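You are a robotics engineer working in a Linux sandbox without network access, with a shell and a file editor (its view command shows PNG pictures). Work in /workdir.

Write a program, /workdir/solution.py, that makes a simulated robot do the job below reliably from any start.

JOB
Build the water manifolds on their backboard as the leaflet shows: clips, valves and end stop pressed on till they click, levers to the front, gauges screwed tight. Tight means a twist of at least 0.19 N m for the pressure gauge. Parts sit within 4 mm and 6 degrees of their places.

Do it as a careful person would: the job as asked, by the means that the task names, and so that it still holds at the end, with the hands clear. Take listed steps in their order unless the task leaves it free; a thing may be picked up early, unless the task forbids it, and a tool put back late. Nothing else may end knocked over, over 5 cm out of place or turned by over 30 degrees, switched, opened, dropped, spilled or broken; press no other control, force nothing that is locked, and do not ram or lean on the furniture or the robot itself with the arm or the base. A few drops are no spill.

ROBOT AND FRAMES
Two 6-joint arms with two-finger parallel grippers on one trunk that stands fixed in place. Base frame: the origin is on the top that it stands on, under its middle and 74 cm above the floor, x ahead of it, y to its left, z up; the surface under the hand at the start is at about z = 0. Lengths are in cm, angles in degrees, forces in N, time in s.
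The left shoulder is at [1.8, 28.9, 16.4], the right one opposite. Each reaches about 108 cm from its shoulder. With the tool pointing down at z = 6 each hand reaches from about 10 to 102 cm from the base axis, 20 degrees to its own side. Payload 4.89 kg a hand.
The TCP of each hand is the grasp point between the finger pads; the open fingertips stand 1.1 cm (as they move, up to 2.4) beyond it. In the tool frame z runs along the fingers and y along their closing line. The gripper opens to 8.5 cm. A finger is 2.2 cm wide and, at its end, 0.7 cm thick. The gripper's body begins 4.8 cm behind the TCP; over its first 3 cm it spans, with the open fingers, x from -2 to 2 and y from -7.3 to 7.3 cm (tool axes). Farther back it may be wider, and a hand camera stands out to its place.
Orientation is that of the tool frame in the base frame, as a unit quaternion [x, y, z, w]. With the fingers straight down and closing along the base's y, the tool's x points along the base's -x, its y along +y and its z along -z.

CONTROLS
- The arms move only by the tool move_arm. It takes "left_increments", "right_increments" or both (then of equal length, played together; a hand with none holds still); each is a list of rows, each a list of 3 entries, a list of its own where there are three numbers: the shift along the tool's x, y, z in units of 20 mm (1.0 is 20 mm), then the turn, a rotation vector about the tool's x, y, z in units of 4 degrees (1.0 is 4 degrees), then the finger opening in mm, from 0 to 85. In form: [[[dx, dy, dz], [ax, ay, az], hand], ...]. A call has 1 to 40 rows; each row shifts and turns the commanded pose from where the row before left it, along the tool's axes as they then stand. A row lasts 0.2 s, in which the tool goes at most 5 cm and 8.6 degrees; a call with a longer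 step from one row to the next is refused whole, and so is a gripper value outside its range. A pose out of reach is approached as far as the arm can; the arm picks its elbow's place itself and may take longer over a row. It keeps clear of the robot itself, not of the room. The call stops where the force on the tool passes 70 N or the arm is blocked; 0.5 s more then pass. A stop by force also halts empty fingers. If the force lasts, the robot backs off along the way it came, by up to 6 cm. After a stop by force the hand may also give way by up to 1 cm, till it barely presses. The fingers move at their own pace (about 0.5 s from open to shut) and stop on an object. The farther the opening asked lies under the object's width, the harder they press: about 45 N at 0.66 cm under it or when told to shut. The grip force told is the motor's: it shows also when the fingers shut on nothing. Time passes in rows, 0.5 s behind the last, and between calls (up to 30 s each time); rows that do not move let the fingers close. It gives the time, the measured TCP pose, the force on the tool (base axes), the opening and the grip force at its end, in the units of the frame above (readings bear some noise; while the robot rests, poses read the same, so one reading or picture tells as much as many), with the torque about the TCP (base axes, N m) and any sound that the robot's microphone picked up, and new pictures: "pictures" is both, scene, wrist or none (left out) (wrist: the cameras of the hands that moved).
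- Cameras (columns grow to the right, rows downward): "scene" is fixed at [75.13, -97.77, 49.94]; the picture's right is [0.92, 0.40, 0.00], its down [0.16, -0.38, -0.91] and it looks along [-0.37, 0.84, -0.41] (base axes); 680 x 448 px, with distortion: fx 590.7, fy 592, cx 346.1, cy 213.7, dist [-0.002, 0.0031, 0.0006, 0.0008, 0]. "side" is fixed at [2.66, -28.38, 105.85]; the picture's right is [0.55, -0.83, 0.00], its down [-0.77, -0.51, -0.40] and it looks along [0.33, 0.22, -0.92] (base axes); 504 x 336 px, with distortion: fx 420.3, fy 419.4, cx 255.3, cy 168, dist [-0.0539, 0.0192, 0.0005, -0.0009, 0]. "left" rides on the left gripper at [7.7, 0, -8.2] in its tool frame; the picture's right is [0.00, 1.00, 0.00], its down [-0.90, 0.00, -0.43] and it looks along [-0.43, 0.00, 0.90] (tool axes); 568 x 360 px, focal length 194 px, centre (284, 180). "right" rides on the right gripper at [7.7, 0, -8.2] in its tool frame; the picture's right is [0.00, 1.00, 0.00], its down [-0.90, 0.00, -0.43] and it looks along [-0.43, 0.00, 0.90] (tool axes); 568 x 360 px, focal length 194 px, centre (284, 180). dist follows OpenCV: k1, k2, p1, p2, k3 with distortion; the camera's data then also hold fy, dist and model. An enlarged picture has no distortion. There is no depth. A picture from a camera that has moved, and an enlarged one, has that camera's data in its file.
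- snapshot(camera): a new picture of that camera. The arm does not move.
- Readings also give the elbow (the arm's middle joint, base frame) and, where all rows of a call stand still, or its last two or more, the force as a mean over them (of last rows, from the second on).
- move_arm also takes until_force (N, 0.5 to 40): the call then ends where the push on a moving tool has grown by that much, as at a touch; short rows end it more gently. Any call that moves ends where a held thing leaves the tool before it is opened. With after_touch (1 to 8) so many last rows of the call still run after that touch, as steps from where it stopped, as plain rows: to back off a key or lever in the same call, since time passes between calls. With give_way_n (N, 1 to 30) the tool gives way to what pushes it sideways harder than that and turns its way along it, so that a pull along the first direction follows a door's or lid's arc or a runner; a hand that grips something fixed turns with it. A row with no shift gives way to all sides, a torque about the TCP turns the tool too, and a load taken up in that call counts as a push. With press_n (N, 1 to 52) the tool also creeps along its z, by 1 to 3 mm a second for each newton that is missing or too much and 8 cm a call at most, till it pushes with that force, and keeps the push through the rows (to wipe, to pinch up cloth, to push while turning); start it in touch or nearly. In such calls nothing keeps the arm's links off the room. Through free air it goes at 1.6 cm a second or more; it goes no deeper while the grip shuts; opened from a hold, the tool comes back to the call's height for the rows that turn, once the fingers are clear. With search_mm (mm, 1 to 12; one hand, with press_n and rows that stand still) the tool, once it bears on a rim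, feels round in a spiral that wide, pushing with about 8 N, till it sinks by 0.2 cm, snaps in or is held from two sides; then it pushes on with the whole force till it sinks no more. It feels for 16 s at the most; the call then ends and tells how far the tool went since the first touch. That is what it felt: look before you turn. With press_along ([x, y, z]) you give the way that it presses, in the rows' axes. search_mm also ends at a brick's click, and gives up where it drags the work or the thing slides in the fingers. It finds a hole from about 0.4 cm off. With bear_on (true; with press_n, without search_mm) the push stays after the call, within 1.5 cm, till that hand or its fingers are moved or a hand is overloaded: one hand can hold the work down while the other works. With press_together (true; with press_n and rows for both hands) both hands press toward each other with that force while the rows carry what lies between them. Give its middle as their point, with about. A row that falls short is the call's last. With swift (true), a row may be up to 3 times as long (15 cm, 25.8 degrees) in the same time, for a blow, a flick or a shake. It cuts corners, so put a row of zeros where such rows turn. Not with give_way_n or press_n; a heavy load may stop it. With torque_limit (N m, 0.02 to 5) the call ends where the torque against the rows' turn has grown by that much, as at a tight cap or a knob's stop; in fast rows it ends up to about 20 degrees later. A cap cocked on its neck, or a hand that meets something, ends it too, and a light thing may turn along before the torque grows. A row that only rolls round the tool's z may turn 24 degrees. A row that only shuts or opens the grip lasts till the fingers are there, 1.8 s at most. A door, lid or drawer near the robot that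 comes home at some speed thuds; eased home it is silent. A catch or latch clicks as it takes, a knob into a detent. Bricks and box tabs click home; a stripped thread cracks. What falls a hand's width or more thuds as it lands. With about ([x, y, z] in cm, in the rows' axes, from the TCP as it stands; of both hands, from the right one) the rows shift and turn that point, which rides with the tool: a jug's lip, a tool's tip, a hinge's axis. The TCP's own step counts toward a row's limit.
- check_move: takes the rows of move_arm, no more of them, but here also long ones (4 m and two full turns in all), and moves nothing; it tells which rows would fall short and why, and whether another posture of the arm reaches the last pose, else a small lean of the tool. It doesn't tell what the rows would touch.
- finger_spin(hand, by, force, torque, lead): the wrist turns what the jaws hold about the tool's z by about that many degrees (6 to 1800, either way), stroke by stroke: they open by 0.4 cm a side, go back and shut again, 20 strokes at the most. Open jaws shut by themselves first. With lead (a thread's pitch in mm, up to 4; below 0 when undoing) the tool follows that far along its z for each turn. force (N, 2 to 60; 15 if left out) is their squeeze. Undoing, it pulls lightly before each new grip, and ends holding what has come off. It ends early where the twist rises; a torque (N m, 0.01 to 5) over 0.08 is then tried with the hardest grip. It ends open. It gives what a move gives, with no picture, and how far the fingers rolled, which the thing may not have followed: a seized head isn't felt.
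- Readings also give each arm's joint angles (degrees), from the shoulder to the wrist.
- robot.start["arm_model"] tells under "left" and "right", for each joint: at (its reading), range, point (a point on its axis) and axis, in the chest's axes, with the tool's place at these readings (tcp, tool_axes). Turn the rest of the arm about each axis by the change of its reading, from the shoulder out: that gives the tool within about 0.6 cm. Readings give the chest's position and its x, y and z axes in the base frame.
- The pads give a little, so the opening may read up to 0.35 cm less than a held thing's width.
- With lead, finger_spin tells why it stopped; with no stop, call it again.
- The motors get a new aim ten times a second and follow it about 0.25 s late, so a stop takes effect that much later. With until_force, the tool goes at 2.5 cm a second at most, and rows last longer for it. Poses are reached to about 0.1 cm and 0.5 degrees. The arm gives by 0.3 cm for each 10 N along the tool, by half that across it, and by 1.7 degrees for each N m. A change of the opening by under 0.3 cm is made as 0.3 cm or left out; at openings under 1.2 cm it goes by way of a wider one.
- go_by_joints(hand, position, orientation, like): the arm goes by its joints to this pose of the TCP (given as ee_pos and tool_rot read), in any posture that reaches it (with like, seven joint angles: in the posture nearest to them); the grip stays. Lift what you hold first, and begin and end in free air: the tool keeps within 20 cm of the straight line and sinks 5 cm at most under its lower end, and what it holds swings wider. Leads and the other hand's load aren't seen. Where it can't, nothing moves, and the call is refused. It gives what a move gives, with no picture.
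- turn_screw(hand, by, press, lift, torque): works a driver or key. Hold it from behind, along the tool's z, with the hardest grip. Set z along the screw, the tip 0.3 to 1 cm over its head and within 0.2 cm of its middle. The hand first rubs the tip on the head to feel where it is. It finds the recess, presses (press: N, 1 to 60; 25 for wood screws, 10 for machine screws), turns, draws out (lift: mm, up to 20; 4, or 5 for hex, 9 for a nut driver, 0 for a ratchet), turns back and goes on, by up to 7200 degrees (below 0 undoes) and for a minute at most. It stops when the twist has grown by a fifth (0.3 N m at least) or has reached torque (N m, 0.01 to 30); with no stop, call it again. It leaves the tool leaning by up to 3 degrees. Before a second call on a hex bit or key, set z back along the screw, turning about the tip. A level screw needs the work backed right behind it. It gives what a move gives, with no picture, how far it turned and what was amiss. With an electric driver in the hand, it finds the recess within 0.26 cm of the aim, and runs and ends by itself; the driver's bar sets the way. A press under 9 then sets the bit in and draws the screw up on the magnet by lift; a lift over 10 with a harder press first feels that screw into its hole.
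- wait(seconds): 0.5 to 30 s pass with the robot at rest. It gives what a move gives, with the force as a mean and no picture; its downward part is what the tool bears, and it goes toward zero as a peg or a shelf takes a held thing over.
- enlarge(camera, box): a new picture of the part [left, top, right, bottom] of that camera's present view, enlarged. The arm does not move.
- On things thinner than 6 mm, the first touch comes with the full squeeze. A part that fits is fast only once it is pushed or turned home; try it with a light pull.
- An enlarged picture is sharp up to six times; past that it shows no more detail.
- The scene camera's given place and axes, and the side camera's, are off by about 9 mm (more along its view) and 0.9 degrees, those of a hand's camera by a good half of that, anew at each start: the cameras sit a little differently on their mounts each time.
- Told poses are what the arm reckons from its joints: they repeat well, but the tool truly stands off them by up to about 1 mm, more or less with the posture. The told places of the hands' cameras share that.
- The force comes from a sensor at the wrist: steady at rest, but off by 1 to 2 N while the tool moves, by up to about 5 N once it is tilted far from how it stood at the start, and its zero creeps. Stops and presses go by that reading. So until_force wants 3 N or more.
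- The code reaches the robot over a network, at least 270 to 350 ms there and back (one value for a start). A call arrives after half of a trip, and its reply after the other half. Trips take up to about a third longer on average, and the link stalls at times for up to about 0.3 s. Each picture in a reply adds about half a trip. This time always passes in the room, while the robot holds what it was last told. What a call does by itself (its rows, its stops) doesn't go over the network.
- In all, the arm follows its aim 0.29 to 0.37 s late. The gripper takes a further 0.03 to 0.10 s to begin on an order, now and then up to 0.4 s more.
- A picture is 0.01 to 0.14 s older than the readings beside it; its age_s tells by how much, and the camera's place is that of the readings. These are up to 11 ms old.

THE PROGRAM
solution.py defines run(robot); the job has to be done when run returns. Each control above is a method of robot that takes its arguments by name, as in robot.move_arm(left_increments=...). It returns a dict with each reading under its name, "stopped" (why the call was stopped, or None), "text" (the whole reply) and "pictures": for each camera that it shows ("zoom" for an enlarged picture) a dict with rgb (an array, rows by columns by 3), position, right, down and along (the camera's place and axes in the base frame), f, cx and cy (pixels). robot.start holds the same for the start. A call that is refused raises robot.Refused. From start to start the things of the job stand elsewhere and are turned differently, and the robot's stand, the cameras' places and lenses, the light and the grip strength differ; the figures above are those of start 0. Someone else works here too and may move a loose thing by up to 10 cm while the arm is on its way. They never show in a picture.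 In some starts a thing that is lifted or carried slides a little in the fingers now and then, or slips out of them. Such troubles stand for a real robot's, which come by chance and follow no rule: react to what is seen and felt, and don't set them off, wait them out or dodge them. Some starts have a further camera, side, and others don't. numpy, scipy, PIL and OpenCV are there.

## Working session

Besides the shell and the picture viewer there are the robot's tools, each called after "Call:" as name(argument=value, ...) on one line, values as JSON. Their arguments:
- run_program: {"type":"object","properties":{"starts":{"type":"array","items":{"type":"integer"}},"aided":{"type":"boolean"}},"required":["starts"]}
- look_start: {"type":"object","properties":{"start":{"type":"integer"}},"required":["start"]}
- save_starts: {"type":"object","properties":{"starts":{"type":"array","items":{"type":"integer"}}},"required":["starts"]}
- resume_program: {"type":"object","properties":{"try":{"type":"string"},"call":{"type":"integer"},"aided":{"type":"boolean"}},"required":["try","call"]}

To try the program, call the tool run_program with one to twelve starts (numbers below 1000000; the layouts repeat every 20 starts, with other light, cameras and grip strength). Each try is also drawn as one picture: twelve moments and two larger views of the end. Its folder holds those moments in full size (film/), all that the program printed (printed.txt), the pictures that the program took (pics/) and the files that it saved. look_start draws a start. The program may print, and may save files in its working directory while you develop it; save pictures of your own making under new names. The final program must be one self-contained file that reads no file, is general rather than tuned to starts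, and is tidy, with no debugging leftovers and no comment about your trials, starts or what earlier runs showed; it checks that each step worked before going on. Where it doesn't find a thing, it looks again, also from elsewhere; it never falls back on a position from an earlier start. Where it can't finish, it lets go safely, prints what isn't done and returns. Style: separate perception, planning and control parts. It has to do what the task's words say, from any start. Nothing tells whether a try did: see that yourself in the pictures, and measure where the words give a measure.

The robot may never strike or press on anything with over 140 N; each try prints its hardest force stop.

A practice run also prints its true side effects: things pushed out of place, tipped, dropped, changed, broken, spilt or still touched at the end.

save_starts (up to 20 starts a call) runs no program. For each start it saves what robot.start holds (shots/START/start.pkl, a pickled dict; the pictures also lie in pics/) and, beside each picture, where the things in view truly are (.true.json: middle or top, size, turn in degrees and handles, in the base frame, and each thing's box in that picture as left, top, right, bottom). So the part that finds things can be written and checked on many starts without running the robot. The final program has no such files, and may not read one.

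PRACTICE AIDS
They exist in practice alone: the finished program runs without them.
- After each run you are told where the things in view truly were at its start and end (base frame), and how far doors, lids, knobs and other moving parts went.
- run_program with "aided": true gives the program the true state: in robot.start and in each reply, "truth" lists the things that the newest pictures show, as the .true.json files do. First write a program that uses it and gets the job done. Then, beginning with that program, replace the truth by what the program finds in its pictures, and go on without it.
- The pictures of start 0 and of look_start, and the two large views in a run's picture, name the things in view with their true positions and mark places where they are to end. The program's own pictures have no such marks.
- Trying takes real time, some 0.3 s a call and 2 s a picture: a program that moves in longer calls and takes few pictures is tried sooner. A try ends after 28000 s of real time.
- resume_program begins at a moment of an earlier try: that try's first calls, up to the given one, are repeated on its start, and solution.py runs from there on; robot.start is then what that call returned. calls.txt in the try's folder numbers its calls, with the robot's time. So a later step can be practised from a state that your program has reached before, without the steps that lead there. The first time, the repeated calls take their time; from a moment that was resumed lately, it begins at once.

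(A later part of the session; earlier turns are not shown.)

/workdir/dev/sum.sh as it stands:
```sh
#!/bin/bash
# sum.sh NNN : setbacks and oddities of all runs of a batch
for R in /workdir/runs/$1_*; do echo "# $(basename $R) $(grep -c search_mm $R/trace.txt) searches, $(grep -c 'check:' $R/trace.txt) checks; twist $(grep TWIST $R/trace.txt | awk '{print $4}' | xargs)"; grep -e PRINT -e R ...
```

Call:
run_program(starts=[22,31,12,14,17,19], aided=true)

```text
start 22: the program ran to its end; ended at 7 s after 4 calls; force stops 0; side effects: none; picture: runs/022_start22/film.png
truly, at the start (base frame, cm): hot manifold middle [28.7, 19.8, 2.8], turned -133.0 degrees; cold manifold middle [20.6, 26.5, 2.8], turned -146.0 degrees; saddle clip middle [20.4, -8.8, 1.1], turned -126.0 degrees; saddle clip middle [26.4, -7.0, 1.1], turned -138.0 degrees; ball valve middle [55.7, 46.7, 6.0], turned -164.0 degrees; ball valve middle [51.6, 39.2, 6.0], turned -164.0 degrees; ball valve middle [59.1, 35.1, 6.0], turned -164.0 degrees; ball valve middle [47.5, 44.7, 2.9], turned 173.0 degrees; ball valve middle [53.3, 33.5, 6.0], turned -164.0 degrees; end stop middle [57.5, 40.5, 3.3], turned -164.0 degrees; pressure gauge middle [-0.8, -10.9, 2.1], turned -168.0 degrees; pressure gauge middle [6.2, -14.9, 2.1], turned -135.0 degrees; manifold leaflet middle [56.6, 2.2, 13.3], turned -134.0 degrees; valve block middle [54.6, 39.6, 1.4], turned -164.0 degrees
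truly, at the end (base frame, cm): hot manifold middle [28.7, 19.8, 2.8], turned -133.0 degrees; cold manifold middle [20.6, 26.5, 2.8], turned -146.0 degrees; saddle clip middle [20.4, -8.8, 1.1], turned -126.0 degrees; saddle clip middle [26.4, -7.0, 1.1], turned -138.0 degrees; ball valve middle [55.7, 46.7, 6.0], turned -164.0 degrees; ball valve middle [51.6, 39.2, 6.0], turned -164.0 degrees; ball valve middle [59.1, 35.1, 6.0], turned -164.0 degrees; ball valve middle [47.5, 44.7, 2.9], turned 173.0 degrees; ball valve middle [53.3, 33.5, 6.0], turned -164.0 degrees; end stop middle [57.5, 40.5, 3.3], turned -164.0 degrees; pressure gauge middle [-0.8, -10.9, 2.1], turned -168.0 degrees; pressure gauge middle [6.2, -14.9, 2.1], turned -135.0 degrees; manifold leaflet middle [56.6, 2.2, 13.3], turned -134.0 degrees; valve block middle [54.6, 39.6, 1.4], turned -164.0 degrees
not done: hot manifold, cold manifold, left clip, right clip | setbacks 1
cpu 0s views 0

start 31: the program ran to its end; ended at 1209 s after 600 calls; force stops 0; side effects: none; picture: runs/022_start31/film.png
truly, at the start (base frame, cm): hot manifold middle [25.7, 2.5, 2.8], turned -95.0 degrees; cold manifold middle [15.0, 7.4, 2.8], turned -86.0 degrees; saddle clip middle [44.3, -18.7, 1.1], turned -92.0 degrees; saddle clip middle [45.8, -25.2, 1.1], turned -81.0 degrees; ball valve middle [25.0, 38.5, 6.0], turned -61.0 degrees; ball valve middle [33.1, 36.1, 6.0], turned -61.0 degrees; ball valve middle [35.5, 44.3, 6.0], turned -61.0 degrees; ball valve middle [27.8, 33.2, 6.0], turned -61.0 degrees; ball valve middle [38.4, 39.0, 6.0], turned -61.0 degrees; end stop middle [30.6, 41.6, 3.3], turned -61.0 degrees; pressure gauge middle [24.1, -37.4, 2.1],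 turned -57.0 degrees; pressure gauge middle [49.0, -33.8, 2.1], turned -115.0 degrees; manifold leaflet middle [62.2, 9.3, 13.3], turned -92.0 degrees; valve block middle [32.0, 38.9, 1.4], turned -61.0 degrees
truly, at the end (base frame, cm): hot manifold middle [43.7, 6.0, 5.7], turned -90.0 degrees; cold manifold middle [35.2, 6.1, 5.7], turned -90.0 degrees; saddle clip middle [39.5, 18.5, 7.1], turned -90.0 degrees; saddle clip middle [39.5, -8.5, 7.1], turned -90.0 degrees; ball valve middle [34.8, 8.9, 10.7], turned -90.0 degrees; ball valve middle [34.8, 13.9, 10.7], turned -90.0 degrees; ball valve middle [34.8, 3.9, 10.7], turned -90.0 degrees; ball valve middle [43.3, 13.8, 10.7], turned -90.0 degrees; ball valve middle [43.3, 8.8, 10.7], turned -89.0 degrees; end stop middle [43.7, 3.8, 8.0], turned 153.0 degrees; pressure gauge middle [35.2, -3.4, 8.6], turned -14.0 degrees; pressure gauge middle [43.7, -3.5, 8.6], turned -71.0 degrees; manifold leaflet middle [62.2, 9.3, 13.3], turned -92.0 degrees; valve block middle [32.1, 38.9, 1.4], turned -61.0 degrees
all steps done and checked | setbacks 0
cpu 55s views 110

start 12: the program ran to its end; ended at 2677 s after 1573 calls; force stops 0; side effects: none; picture: runs/022_start12/film.png
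truly, at the start (base frame, cm): hot manifold middle [25.9, 4.3, 2.8], turned -90.0 degrees; cold manifold middle [15.1, 3.7, 2.8], turned -78.0 degrees; saddle clip middle [37.2, -18.5, 1.1], turned -68.0 degrees; saddle clip middle [41.4, -28.4, 1.1], turned -105.0 degrees; ball valve middle [27.4, 42.6, 6.0], turned -106.0 degrees; ball valve middle [31.5, 35.2, 6.0], turned -106.0 degrees; ball valve middle [39.0, 39.3, 6.0], turned -106.0 degrees; ball valve middle [25.8, 36.9, 6.0], turned -106.0 degrees; ball valve middle [42.2, 29.3, 1.1], turned -43.0 degrees; end stop middle [33.6, 40.8, 3.3], turned -106.0 degrees; pressure gauge middle [25.4, -28.2, 2.1], turned -104.0 degrees; pressure gauge middle [54.0, -30.9, 2.1], turned -107.0 degrees; manifold leaflet middle [62.4, 1.6, 13.3], turned -89.0 degrees; valve block middle [32.8, 37.9, 1.4], turned -106.0 degrees
truly, at the end (base frame, cm): hot manifold middle [43.1, 6.1, 6.1], turned -90.0 degrees; cold manifold middle [15.1, 3.7, 2.8], turned -78.0 degrees; saddle clip middle [37.2, -18.5, 1.1], turned -68.0 degrees; saddle clip middle [41.4, -28.4, 1.1], turned -105.0 degrees; ball valve middle [27.4, 42.6, 6.0], turned -106.0 degrees; ball valve middle [31.5, 35.2, 6.0], turned -106.0 degrees; ball valve middle [39.0, 39.3, 6.0], turned -106.0 degrees; ball valve middle [25.8, 36.9, 6.0], turned -106.0 degrees; ball valve middle [42.2, 29.3, 1.1], turned -43.0 degrees; end stop middle [33.6, 40.8, 3.3], turned -106.0 degrees; pressure gauge middle [25.4, -28.2, 2.1], turned -104.0 degrees; pressure gauge middle [54.0, -30.9, 2.1], turned -107.0 degrees
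not done: hot manifold, cold manifold, left clip, right clip | setbacks 8
cpu 724s views 274

start 14: the program ran to its end; ended at 1354 s after 682 calls; force stops 0; side effects: none; picture: runs/022_start14/film.png
truly, at the start (base frame, cm): hot manifold middle [30.6, -18.2, 2.8], turned -44.0 degrees; cold manifold middle [18.5, -26.3, 2.8], turned -46.0 degrees; saddle clip middle [44.2, -36.8, 1.1], turned -57.0 degrees; saddle clip middle [61.2, -29.7, 1.1], turned -34.0 degrees; ball valve middle [6.0, 9.7, 6.0], turned -45.0 degrees; ball valve middle [14.5, 9.7, 6.0], turned -45.0 degrees; ball valve middle [14.6, 18.2, 6.0], turned -45.0 degrees; ball valve middle [12.3, 3.6, 3.0], turned -44.0 degrees; ball valve middle [18.8, 13.9, 6.0], turned -45.0 degrees; end stop middle [10.6, 14.3, 3.3], turned -45.0 degrees; pressure gauge middle [60.1, -44.3, 2.1], turned 160.0 degrees; pressure gauge middle [71.8, -37.6, 2.1], turned -56.0 degrees; manifold leaflet middle [54.8, 0.0, 13.3], turned -43.0 degrees
truly, at the end (base frame, cm): hot manifold middle [40.8, -7.2, 5.7], turned -45.0 degrees; cold manifold middle [34.6, -13.1, 5.7], turned -45.0 degrees; saddle clip middle [29.0, -1.4, 7.1], turned -45.0 degrees; saddle clip middle [48.1, -20.5, 7.1], turned -45.0 degrees; ball valve middle [32.3, -11.4, 10.7], turned -45.0 degrees; ball valve middle [28.8, -7.9, 10.7], turned -45.0 degrees; ball valve middle [35.8, -15.0, 10.7], turned -45.0 degrees; ball valve middle [38.5, -5.5, 10.7], turned -46.0 degrees; ball valve middle [35.0, -1.9, 10.7], turned -46.0 degrees; end stop middle [42.3, -8.7, 8.0], turned -167.0 degrees; pressure gauge middle [47.4, -13.9, 8.6], turned -154.0 degrees; pressure gauge middle [41.3, -19.8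, 8.6], turned -37.0 degrees; manifold leaflet middle [54.8, 0.0, 13.3], turned -43.0 degrees; valve block middle [12.7, 12.1, 1.4], turned -45.0 degrees
all steps done and checked | setbacks 0
cpu 60s views 121

start 17: the program ran to its end; ended at 2025 s after 1395 calls; force stops 0; side effects: none; picture: runs/022_start17/film.png
truly, at the start (base frame, cm): hot manifold middle [26.7, 6.4, 2.8], turned -93.0 degrees; cold manifold middle [16.5, 8.4, 2.8], turned -86.0 degrees; saddle clip middle [27.6, -19.2, 1.1], turned -107.0 degrees; saddle clip middle [37.7, -28.8, 1.1], turned -106.0 degrees; ball valve middle [40.5, 37.4, 6.0], turned -55.0 degrees; ball valve middle [48.9, 35.9, 6.0], turned -55.0 degrees; ball valve middle [51.0, 41.5, 3.0], turned 112.0 degrees; ball valve middle [43.4, 29.9, 3.0], turned -110.0 degrees; ball valve middle [53.8, 39.3, 6.0], turned -55.0 degrees; end stop middle [45.8, 41.1, 3.3], turned -55.0 degrees; pressure gauge middle [24.1, -34.9, 2.1], turned -110.0 degrees; pressure gauge middle [47.2, -37.4, 2.1], turned -110.0 degrees; manifold leaflet middle [60.2, -2.6, 13.3], turned -98.0 degrees; valve block middle [47.5, 38.6, 1.4], turned -55.0 degrees
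truly, at the end (base frame, cm): hot manifold middle [43.7, 6.2, 5.7], turned -90.0 degrees; cold manifold middle [35.2, 6.2, 5.7], turned -90.0 degrees; saddle clip middle [39.5, 18.5, 7.1], turned -90.0 degrees; saddle clip middle [39.5, -8.5, 7.1], turned -90.0 degrees; ball valve middle [34.8, 14.0, 10.7], turned -90.0 degrees; ball valve middle [34.9, 9.0, 10.7], turned -90.0 degrees; ball valve middle [34.8, 4.0, 10.7], turned -90.0 degrees; ball valve middle [43.3, 9.0, 10.7], turned -90.0 degrees; ball valve middle [43.3, 14.0, 10.7], turned -89.0 degrees; end stop middle [43.7, 4.0, 8.0], turned -107.0 degrees; pressure gauge middle [24.1, -34.9, 2.1], turned -110.0 degrees; pressure gauge middle [47.2, -37.4, 2.1], turned -110.0 degrees; manifold leaflet middle [60.2, -2.6, 13.3], turned -98.0 degrees
not done: gauge on the hot manifold, gauge on the cold manif | setbacks 14
cpu 203s views 245

start 19: the program ran to its end; ended at 1288 s after 628 calls; force stops 0; side effects: none; picture: runs/022_start19/film.png
truly, at the start (base frame, cm): hot manifold middle [21.6, -12.1, 2.8], turned -52.0 degrees; cold manifold middle [18.6, -24.0, 2.8], turned -48.0 degrees; saddle clip middle [56.1, -26.0, 1.1], turned -36.0 degrees; saddle clip middle [59.6, -34.2, 1.1], turned -54.0 degrees; ball valve middle [12.2, 10.7, 6.0], turned -26.0 degrees; ball valve middle [20.3, 13.4, 6.0], turned -26.0 degrees; ball valve middle [17.5, 21.5, 6.0], turned -26.0 degrees; ball valve middle [19.8, 5.9, 3.0], turned -21.0 degrees; ball valve middle [22.9, 18.8, 6.0], turned -26.0 degrees; end stop middle [15.1, 16.5, 3.3], turned -26.0 degrees; pressure gauge middle [49.0, -45.6, 2.1], turned -76.0 degrees; pressure gauge middle [73.0, -30.5, 2.1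], turned -63.0 degrees; manifold leaflet middle [55.4, 3.6, 13.3], turned -45.0 degrees; valve block middle [17.8, 15.2, 1.4], turned -26.0 degrees
truly, at the end (base frame, cm): hot manifold middle [40.6, -7.1, 5.7], turned -45.0 degrees; cold manifold middle [34.8, -13.2, 5.7], turned -45.0 degrees; saddle clip middle [29.0, -1.4, 7.1], turned -45.0 degrees; saddle clip middle [48.1, -20.5, 7.1], turned -45.0 degrees; ball valve middle [32.5, -11.6, 10.7], turned -45.0 degrees; ball valve middle [29.0, -8.0, 10.7], turned -45.0 degrees; ball valve middle [35.9, -15.1, 10.7], turned -45.0 degrees; ball valve middle [38.3, -5.4, 10.7], turned -44.0 degrees; ball valve middle [34.8, -1.9, 10.7], turned -46.0 degrees; end stop middle [42.2, -8.6, 8.0], turned -137.0 degrees; pressure gauge middle [41.5, -20.0, 8.6], turned -34.0 degrees; pressure gauge middle [47.3, -13.8, 8.6], turned -19.0 degrees; manifold leaflet middle [55.4, 3.6, 13.3], turned -45.0 degrees; valve block middle [17.8, 15.2, 1.4], turned -26.0 degrees
all steps done and checked | setbacks 0
cpu 52s views 115
```

```bash
cd /workdir; dev/sum.sh 022
```

```text
# 022_start12 0 searches, 352 checks; twist 
[143 245s] PRINT hot manifold: the right arm stopped short: stopped in row 3 (right hand): the held thing left the tool; the commanded pose is now the measured one
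[292 508s] PRINT hot manifold: no hot manifold was found
[526 947s] PRINT hot manifold: no hot manifold was found
[702 1281s] PRINT hot manifold: no hot manifold was found
[853 1542s] PRINT hot manifold: no hot manifold was found
[1090 1978s] PRINT hot manifold: no hot manifold was found
[1422 2402s] PRINT hot manifold: no hot manifold was found
[1573 2676s] PRINT hot manifold: no hot manifold was found
# 022_start14 0 searches, 8 checks; twist 0.22 0.30
# 022_start17 0 searches, 224 checks; twist 
[313 537s] PRINT red valve on outlet 2: the red valve isn't where it was
[417 686s] PRINT red valve on outlet 2: the red valve isn't where it was
[747 1071s] PRINT red valve on outlet 2: no red valve was found
[903 1287s] PRINT red valve on outlet 2: no red valve was found
[1091 1538s] PRINT red valve on outlet 2: no red valve was found
[1329 1921s]   held v235 d [-0.04 -0.01  0.19] rot [-0.3 -4.   0.7] s 0.65 SLID nominal [19.46 13.05  8.7 ] -111.6 [('ball v', [19.4, 12.8, 8.7], -112.0, 7)]
[1379 2003s] PRINT gauge on the hot manifold: the gauge can't be taken as it lies
[1381 2008s] PRINT gauge on the hot manifold: the left arm stopped short: out of reach
# 022_start19 2 searches, 1 checks; twist 0.34 0.34
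# 022_start22 0 searches, 0 checks; twist 
[4 7s] PRINT stopped: the right arm stopped short: stopped in row 12 (right hand): the arm was blocked (forearm on something outside); the commanded pose is now the measu
[4 7s] PRINT not done: hot manifold, cold manifold, left clip, right clip, red valve on outlet 1, red valve on outlet 2, end stop on outlet 3, blue valve on outlet 1, blu
# 022_start31 1 searches, 3 checks; twist 0.32 0.33
[288 474s]   held v56 d [0.02 0.02 0.17] rot [ 0.1 -1.1 -1. ] s 0.81 SLID nominal [43.3  13.96 15.28] -90.1 [('ball v', [43.4, 13.9, 14.9], -90.0, 1)]
[370 609s]   held v70 d [-0.4  -0.01  0.15] rot [-0.   2.2 -1.3] s 0.83 SLID nominal [43.77  4.01 12.5 ] -149.7 [('end st', [43.8, 4.1, 12.8], 155.0, 0)]
```

```bash
cd /workdir && wc -l dev/src/*.py && ls runs | tail -20
```

```text
  201 dev/src/00_head.py
  197 dev/src/10_models.py
  420 dev/src/20_perception.py
  364 dev/src/30_planning.py
  242 dev/src/40_control.py
  444 dev/src/50_job.py
 1868 total
011_start0
012_start0
013_start0
014_start0
015_start0
016_start0
017_start0
018_start11
018_start2
018_start28
018_start3
019_start11
020_start11
021_start3
022_start12
022_start14
022_start17
022_start19
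022_start22
022_start31
```

```bash
cd /workdir && cat dev/src/00_head.py dev/src/10_models.py
```

```text
"""Builds the water manifold set on its backboard, in the order that the leaflet gives.

Parts of this file:
  geometry    poses and convex solids
  models      the shapes of the kit, the gripper and the fixed surroundings
  perception  finding things in the hand cameras' pictures and measuring their poses
  planning    arm kinematics, clearances, and the choice of grasps, views and paths
  control     the robot's calls, wrapped as moves, grips and presses
  job         the steps of the leaflet, each checked before the next

Lengths are in cm, angles in degrees, forces in N.  A pose is a 4 x 4 matrix in the base frame.
"""
import itertools
from dataclasses import dataclass, field
from functools import cached_property, lru_cache

import cv2
import numpy as np
from scipy.spatial import ConvexHull, cKDTree
from scipy.spatial.distance import cdist
from scipy.spatial.transform import Rotation


# ======================================================================================
# Geometry
# ======================================================================================

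X, Y, Z = np.eye(3)


def pose(position=(0, 0, 0), rotation=None):
    result = np.eye(4)
    result[:3, 3] = position
    if rotation is not None:
        result[:3, :3] = rotation
    return result


def shift(x=0.0, y=0.0, z=0.0):
    return pose((x, y, z))


def spin(vector):
    """The rotation matrix of a rotation vector in degrees."""
    return cv2.Rodrigues(np.radians(np.asarray(vector, float)))[0]


def turn(axis, angle):
    return pose(rotation=spin(axis * angle))


def rotation_vector(rotation):
    return Rotation.from_matrix(rotation).as_rotvec(degrees=True)


def inverse(frame):
    return pose(-frame[:3, :3].T @ frame[:3, 3], frame[:3, :3].T)


def apply(frame, points):
    return np.asarray(points, float) @ frame[:3, :3].T + frame[:3, 3]


def unit(vectors):
    return vectors / np.maximum(np.linalg.norm(vectors, axis=-1, keepdims=True), 1e-9)


def heading(vector):
    return np.degrees(np.arctan2(vector[1], vector[0]))


def wrap(angle):
    return (angle + 180.0) % 360.0 - 180.0


def angle_between(a, b):
    return np.degrees(np.arccos(np.clip(unit(a) @ unit(b), -1.0, 1.0)))


def distance(a, b):
    """The distance between the origins of two poses."""
    return np.linalg.norm(a[:3, 3] - b[:3, 3])


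def downward(position, yaw, pitch=0.0):
    """A tool pose with the fingers down and the camera's side toward the heading yaw."""
    return pose(position) @ turn(Z, yaw) @ turn(X, 180.0) @ turn(Y, pitch)


class Solid:
    """A convex piece of one material."""

    def __init__(self, material, points):
        points = np.asarray(points, float)
        hull = ConvexHull(points)
        self.material = material
        self.corners, self.triangles = points[hull.vertices], points[hull.simplices]
        self.planes, face = np.unique(hull.equations.round(5) + 0.0, axis=0, return_inverse=True)
        edges = np.array([(*np.delete(hull.simplices[i], k), face[i], face[j])
                          for i, neighbours in enumerate(hull.neighbors)
                          for k, j in enumerate(neighbours) if i < j and face[i] != face[j]])
        self.edge_ends, self.edge_faces = points[edges[:, :2]], edges[:, 2:]
        self.low, self.high = self.corners.min(0), self.corners.max(0)
        self.centre = (self.low + self.high) / 2
        self.radius = np.linalg.norm(self.corners - self.centre, axis=1).max()

    def hit(self, eye, rays):
        """How far each unit ray goes from the eye till it enters the solid."""
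        depth = np.full(len(rays), np.inf)
        offset = self.centre - eye
        near = np.flatnonzero(offset @ offset - (rays @ offset) ** 2 < self.radius ** 2)
        if len(near):
            slope = rays[near] @ self.planes[:, :3].T + 1e-12
            reach = -(self.planes[:, :3] @ eye + self.planes[:, 3]) / slope
            enter = np.where(slope < 0, reach, -np.inf).max(1)
            leave = np.where(slope > 0, reach, np.inf).min(1)
            depth[near] = np.where((enter < leave) & (enter > 0), enter, np.inf)
        return depth

    def outline(self, eye, spacing):
        """Points on the silhouette as seen from the eye, with their outward normals."""
        facing = self.planes[:, :3] @ eye + self.planes[:, 3] > 0
        ends = self.edge_ends[facing[self.edge_faces[:, 0]] != facing[self.edge_faces[:, 1]]]
        start, along = ends[:, 0], ends[:, 1] - ends[:, 0]
        normals = unit(np.cross(along, start - eye))
        normals *= np.sign(np.sum(normals * (start - self.centre), axis=1))[:, None]
        lengths = np.linalg.norm(np.cross(along, unit(start - eye)), axis=1)
        total = np.cumsum(lengths)
        marks = np.arange(spacing / 2, total[-1] if len(total) else 0, spacing)
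        edge = np.searchsorted(total, marks)
        share = (total[edge] - marks) / lengths[edge]
        return start[edge] + share[:, None] * along[edge], normals[edge]


def box(material, xs, ys, zs, bevel=0.0):
    corners = np.array(list(itertools.product(xs, ys, zs)), float)
    if bevel:
        inward = bevel * np.sign(corners.mean(0) - corners)
        steps = np.vstack([1 - np.eye(3), 0.3 + 0.7 * np.eye(3)])
        corners = np.vstack([corners + inward * step for step in steps])
    return Solid(material, corners)


def lathe(material, profile, frame=np.eye(4), sides=20):
    """A body of revolution about the frame's z, from (radius, height) pairs."""
    angles = (np.arange(sides) + 0.5) * 2 * np.pi / sides
    rings = [(r * np.cos(a), r * np.sin(a), z) for r, z in profile for a in angles]
    return Solid(material, apply(frame, rings))


@lru_cache(maxsize=None)
def corners(shape):
    return np.vstack([solid.corners for solid in shape])


@lru_cache(maxsize=None)
def bounds(shape):
    """The middle and the radius of a ball round a shape, which is a tuple of solids."""
    points = corners(shape)
    centre = (points.min(0) + points.max(0)) / 2
    return centre, np.linalg.norm(points - centre, axis=1).max()


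def cast(bodies, eye, rays):
    """The first solid of the (shape, pose) bodies that each ray meets: depth and material."""
    depth = np.full(len(rays), np.inf)
    material = np.full(len(rays), "", dtype="U8")
    for shape, frame in bodies:
        centre, radius = bounds(shape)
        offset = apply(frame, centre) - eye
        if not np.any(offset @ offset - (rays @ offset) ** 2 < radius ** 2):
            continue
        local_eye, local_rays = apply(inverse(frame), eye), rays @ frame[:3, :3]
        for solid in shape:
            reach = solid.hit(local_eye, local_rays)
            nearer = reach < depth
            depth[nearer], material[nearer] = reach[nearer], solid.material
    return depth, material


@lru_cache(maxsize=None)
def skin(shape):
    """Points spread over the surface of a shape, more closely on small pieces."""
    points = [corners(shape)]
    for solid in shape:
        spacing = np.clip(np.median(solid.high - solid.low) / 14, 0.4, 1.5)
        for a, b, c in solid.triangles:
            count = int(np.ceil(max(map(np.linalg.norm, (a - b, b - c, c - a))) / spacing))
            s, t = np.triu_indices(count + 1)
            spread = a + np.outer(s, b - a) / count + np.outer(count - t, c - a) / count
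            points.append(spread[np.unique((spread / spacing).round(), axis=0, return_index=True)[1]])
    points = np.vstack(points)
    return points[np.unique((points / 0.3).round(), axis=0, return_index=True)[1]]


@lru_cache(maxsize=None)
def core(shape, depth=0.35):
    """Points that lie about this deep under the surface of a shape."""
    halves = [(solid, (solid.high - solid.low) / 2) for solid in shape]
    return np.vstack([solid.centre + (skin((solid,)) - solid.centre) * (1 - depth / half)
                      for solid, half in halves if half.min() > depth])


# ======================================================================================
# Models
# ======================================================================================

SLAB = 1.8                                   # thickness of the backboard and of the valve block
SADDLE_Y = {"red": 4.25, "blue": -4.25}      # the board's +y is its back, the inlets point to -x
SADDLE_X, SADDLE_Z, CLIP_Z = 13.5, 2.9, 6.0
STUB_X, PORT_X = (-9.0, -4.0, 1.0), 8.3
STUB_SEAT, PORT_SEAT = 3.6, 3.6              # above the manifold's underside
PEGS = tuple(itertools.product((-3.0, 3.0), (-6.0, 0.0, 6.0)))
WALL_Y = 36.0                                # the back of the bench, behind the board's middle
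ANY_YAW = tuple(range(0, 360, 15))


@dataclass(frozen=True)
class Grip:
    """How a part is held from above to be mounted."""
    tips: tuple          # where the middle between the fingertips lies in the part's frame
    yaws: tuple          # the headings that the camera's side of the hand may take in that frame
    width: float


@dataclass(frozen=True, eq=False)
class Kind:
    """A sort of thing: its shape, how it shows in a picture, how it rests and how it is held."""
    name: str
    shape: tuple
    anchor: tuple                # a point in a piece that is seen from above, and its colours
    grain: float                 # the step of the search for it
    rests: tuple = (np.eye(4),)  # its poses at rest on a level top, upright first
    round: bool = False
    grips: tuple = ()            # the best first
    pinches: tuple = ()          # points by which it can be taken when it isn't upright


@dataclass(eq=False)
class Thing:
    kind: Kind
    pose: np.ndarray
    score: float = 1.0

    @property
    def body(self):
        return self.kind.shape, self.pose

    @property
    def centre(self):
        return apply(self.pose, bounds(self.kind.shape)[0])

    @property
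    def radius(self):
        return bounds(self.kind.shape)[1]

    @property
    def lean(self):
        return angle_between(self.pose[:3, 2], Z)


def depth_in(thing, points):
    """How deep each point lies in a thing; below zero it is outside."""
    local = apply(inverse(thing.pose), points)
    return np.max([-(local @ solid.planes[:, :3].T + solid.planes[:, 3]).max(1) for solid in thing.kind.shape], axis=0)


def resting(shape, *turns):
    """The poses in which the shape, turned in these ways, just touches the plane z = 0."""
    return tuple(shift(z=-apply(way, corners(shape))[:, 2].min()) @ way for way in (np.eye(4), *turns))


def board_kind():
    shape = [box("wood", (-19, 19), (-8.5, 8.5), (0, SLAB)),
             box("blue", (-3.5, 3.5), (-8.2, -6.4), (SLAB, SLAB + 0.02)),
             box("red", (-3.5, 3.5), (6.4, 8.2), (SLAB, SLAB + 0.02))]
    for x in (-SADDLE_X, SADDLE_X):
        xs = (x - 1, x + 1)
        shape += [box("black", xs, (-7.4, 7.4), (SLAB, 3.2)), box("black", xs, (-2.75, 2.75), (3.2, 4.43))]
        for side in (-1, 1):
            section = ((5.7, 3.2), (5.7, 5.5), (6.0, 5.95), (7.4, 5.95), (7.4, 3.2))
            shape += [Solid("black", [(end, side * y, z) for end in xs for y, z in section]),
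                      lathe("black", ((0.43, 5.95), (0.43, 7.0), (0.3, 7.2)), shift(x, side * 6.55), 10)]
    return Kind("backboard", tuple(shape), ((0, -7.3, SLAB), ("blue",)), 0.6)


def manifold_kind(name, colour):
    inlet = shift(z=1.7) @ turn(Y, -90)
    shape = [box("white", (-14.6, 14.6), (-1.4, 1.4), (0.3, 3.1), 0.1),
             box(colour, (-16.3, -14.6), (-1.7, 1.7), (0, 3.4), 0.3),
             box(colour, (14.6, 16.3), (-1.7, 1.7), (0, 3.4), 0.3),
             box(colour, (-11, 11), (-1.42, -1.4), (1.2, 2.2)),
             box(colour, (2.9, 6.3), (-0.8, 0.8), (3.1, 3.12)),
             lathe("brass", ((1.35, 16.3), (1.35, 17.2)), inlet, 6),
             lathe("brass", ((1.05, 17.2), (1.05, 18.6)), inlet, 12),
             lathe("brass", ((1.17, 3.1), (1.17, 3.5)), shift(PORT_X), 6),
             lathe("brass", ((0.57, 3.5), (0.57, 4.85)), shift(PORT_X), 12)]
    for x in STUB_X:
        shape += [lathe("brass", ((1.17, 3.1), (1.17, 3.55)), shift(x), 6),
                  lathe("copper", ((0.8, 3.55), (0.8, 5.3), (0.68, 5.5)), shift(x), 14)]
    shape = tuple(shape)
    return Kind(name, shape, ((15.45, 0, 1.7), (colour,)), 0.5, resting(shape, turn(X, 90), turn(X, -90)),
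                grips=tuple(Grip((-1.5, 0, z), (0, 180), 2.8) for z in (1.0, 2.1)),
                pinches=((-4.0, 0, 4.1), (1.0, 0, 4.1)))


def clip_kind():
    shape = (box("white", (-1, 1), (-7.4, 7.4), (0, 0.8)),
             box("white", (-0.69, 0.69), (-2.45, 2.45), (0.8, 2.2), 0.1),
             *(lathe("black", ((0.46, -0.01), (0.46, 0.81)), shift(y=y), 12) for y in (-6.55, 6.55)))
    return Kind("clip", shape, ((0, 0, 0.8), ("white",)), 0.4, resting(shape, turn(Y, 90), turn(Y, 180)),
                grips=(Grip((0, 0, 0.92), (90, -90), 1.35), Grip((0, 0, 0.92), (0, 180), 4.9)),
                pinches=((0, 0, 1.7),))


def valve_kind(colour):
    shape = (lathe("brass", ((1.24, 0), (1.24, 5.7), (1.05, 6.0))),
             lathe(colour, ((0.79, 6.0), (0.79, 8.3), (0.72, 8.4))),
             lathe("black", ((0.58, 8.4), (0.58, 8.41)), sides=14),
             lathe("brass", ((0.5, 1.1), (0.5, 1.77)), shift(z=3.1) @ turn(X, 90), 8),
             box(colour, (-0.62, 0.62), (-2.12, -1.77), (2.5, 7.05), 0.06))
    lying = [turn(X, 90) @ turn(Z, roll) for roll in (72, -72)]
    return Kind(colour + " valve", shape, ((0, 0, 7.4), (colour,)), 0.3, resting(shape, *lying),
                grips=(Grip((0, 0, 6.1), (-90,), 1.55), Grip((0, 0, 6.1), (90,), 1.55)),
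                pinches=tuple((0, 0, z) for z in (4.0, 3.4, 4.6, 5.2, 1.1)))


def stop_kind():
    shape = (lathe("brass", ((1.24, 0), (1.24, 2.85), (1.12, 3.0))),)
    return Kind("end stop", shape, ((0, 0, 1.5), ("brass",)), 0.35, resting(shape, turn(X, 90)), round=True,
                grips=tuple(Grip((0, 0, z), ANY_YAW, 2.5) for z in (1.0, 2.0)), pinches=((0, 0, 1.5),))


def gauge_kind():
    shape = (lathe("brass", ((1.25, 0), (1.25, 1.3)), sides=12),
             lathe("brass", ((0.8, 1.3), (0.8, 2.1)), sides=12),
             lathe("black", ((2.2, 2.1), (2.2, 4.0)), sides=28),
             lathe("white", ((2.23, 4.0), (2.23, 4.25)), sides=28))
    return Kind("gauge", shape, ((0, 0, 3.6), ("white", "black")), 0.4,
                resting(shape, turn(X, 90), turn(X, 66), turn(X, 180)), round=True,
                grips=(Grip((0, 0, 2.6), ANY_YAW, 4.4),), pinches=((0, 0, 3.1),))


def block_kind():
    shape = (box("wood", (-6.25, 6.25), (-9, 9), (0, SLAB)),
             *(lathe("peg", ((0.62, SLAB), (0.62, 2.8)), shift(x, y), 10) for x, y in PEGS))
    return Kind("valve block", shape, ((0, 0, SLAB), ()), 0.5)


def leaflet_kind():
    sections = {"white": ((-9.65, 0), (5.0, 26.5), (5.1, 26.4), (-9.5, 0)),
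                "card": ((9.65, 0), (5.2, 26.2), (5.1, 26.2), (9.5, 0))}
    shape = tuple(Solid(material, [(x, y, z) for x in (-21, 21) for y, z in section])
                  for material, section in sections.items())
    return Kind("leaflet", shape, ((0, -4.1, 10), ("white",)), 1.5)


BOARD, BLOCK, LEAFLET = board_kind(), block_kind(), leaflet_kind()
MANIFOLD = {"red": manifold_kind("hot manifold", "red"), "blue": manifold_kind("cold manifold", "blue")}
VALVE = {colour: valve_kind(colour) for colour in ("red", "blue")}
CLIP, STOP, GAUGE = clip_kind(), stop_kind(), gauge_kind()
KIT = {MANIFOLD["red"]: 1, MANIFOLD["blue"]: 1, VALVE["red"]: 2, VALVE["blue"]: 3, CLIP: 2, GAUGE: 2, STOP: 1}

TRUNK = (lathe("robot", ((5.2, 0), (5.2, 9))), box("robot", (-12, 7.5), (-3.0, 3.0), (8.5, 12)),
         box("robot", (-14, 2.6), (-2.6, 2.6), (12, 70)),
         *(lathe("robot", ((8.0, 0), (6.5, 10), (6.5, 24)), shift(6, y)) for y in (-42, 42)))
JOINT = (lathe("robot", ((4.5, -7.5), (8.0, -3.5), (8.0, 3.5), (4.5, 7.5)), sides=8),)


def tip_reach(opening):
    """How far the fingertips stand beyond the TCP: they swing on links as the gripper shuts."""
    return np.sqrt(5.715 ** 2 - (opening / 2 - 0.55) ** 2) - 3.255


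def finger_boxes(opening):
    """The pads, their backs and the links as (xs, ys, zs) spans in the tool frame."""
    gap, tip = opening / 2, tip_reach(opening)
    finger = ((1.1, 0.7, 3.75, 0.0), (0.8, 1.3, 4.4, 0.5), (1.4, 3.4, 7.5, 4.3))
    return [((-x, x), sorted((side * gap, side * (gap + y))), (tip - back, tip - front))
            for side in (-1, 1) for x, y, back, front in finger]


def palm_box(opening):
    half = max(6.3, opening / 2 + 3.4)
    return (-2, 2), (-half, half), (-10, -4.8)


def hand_boxes(opening, camera):
    """Boxes round the whole hand with its wrist, its plug and its camera."""
    return np.array([*finger_boxes(opening), palm_box(opening), ((-4, 4), (-4, 4), (-30, -9.7)),
                     ((-5.5, 0), (-1.8, 1.8), (-13, -8.0)),
                     ((0, camera[0] + 2.4), (-1.5, 1.5), (-14, camera[2] + 0.3))])


@lru_cache(maxsize=None)
def gripper_shape(opening):
    """What a hand's camera sees of its own gripper."""
    return tuple(box("gripper", *spans) for spans in (*finger_boxes(opening), palm_box(opening)))
```

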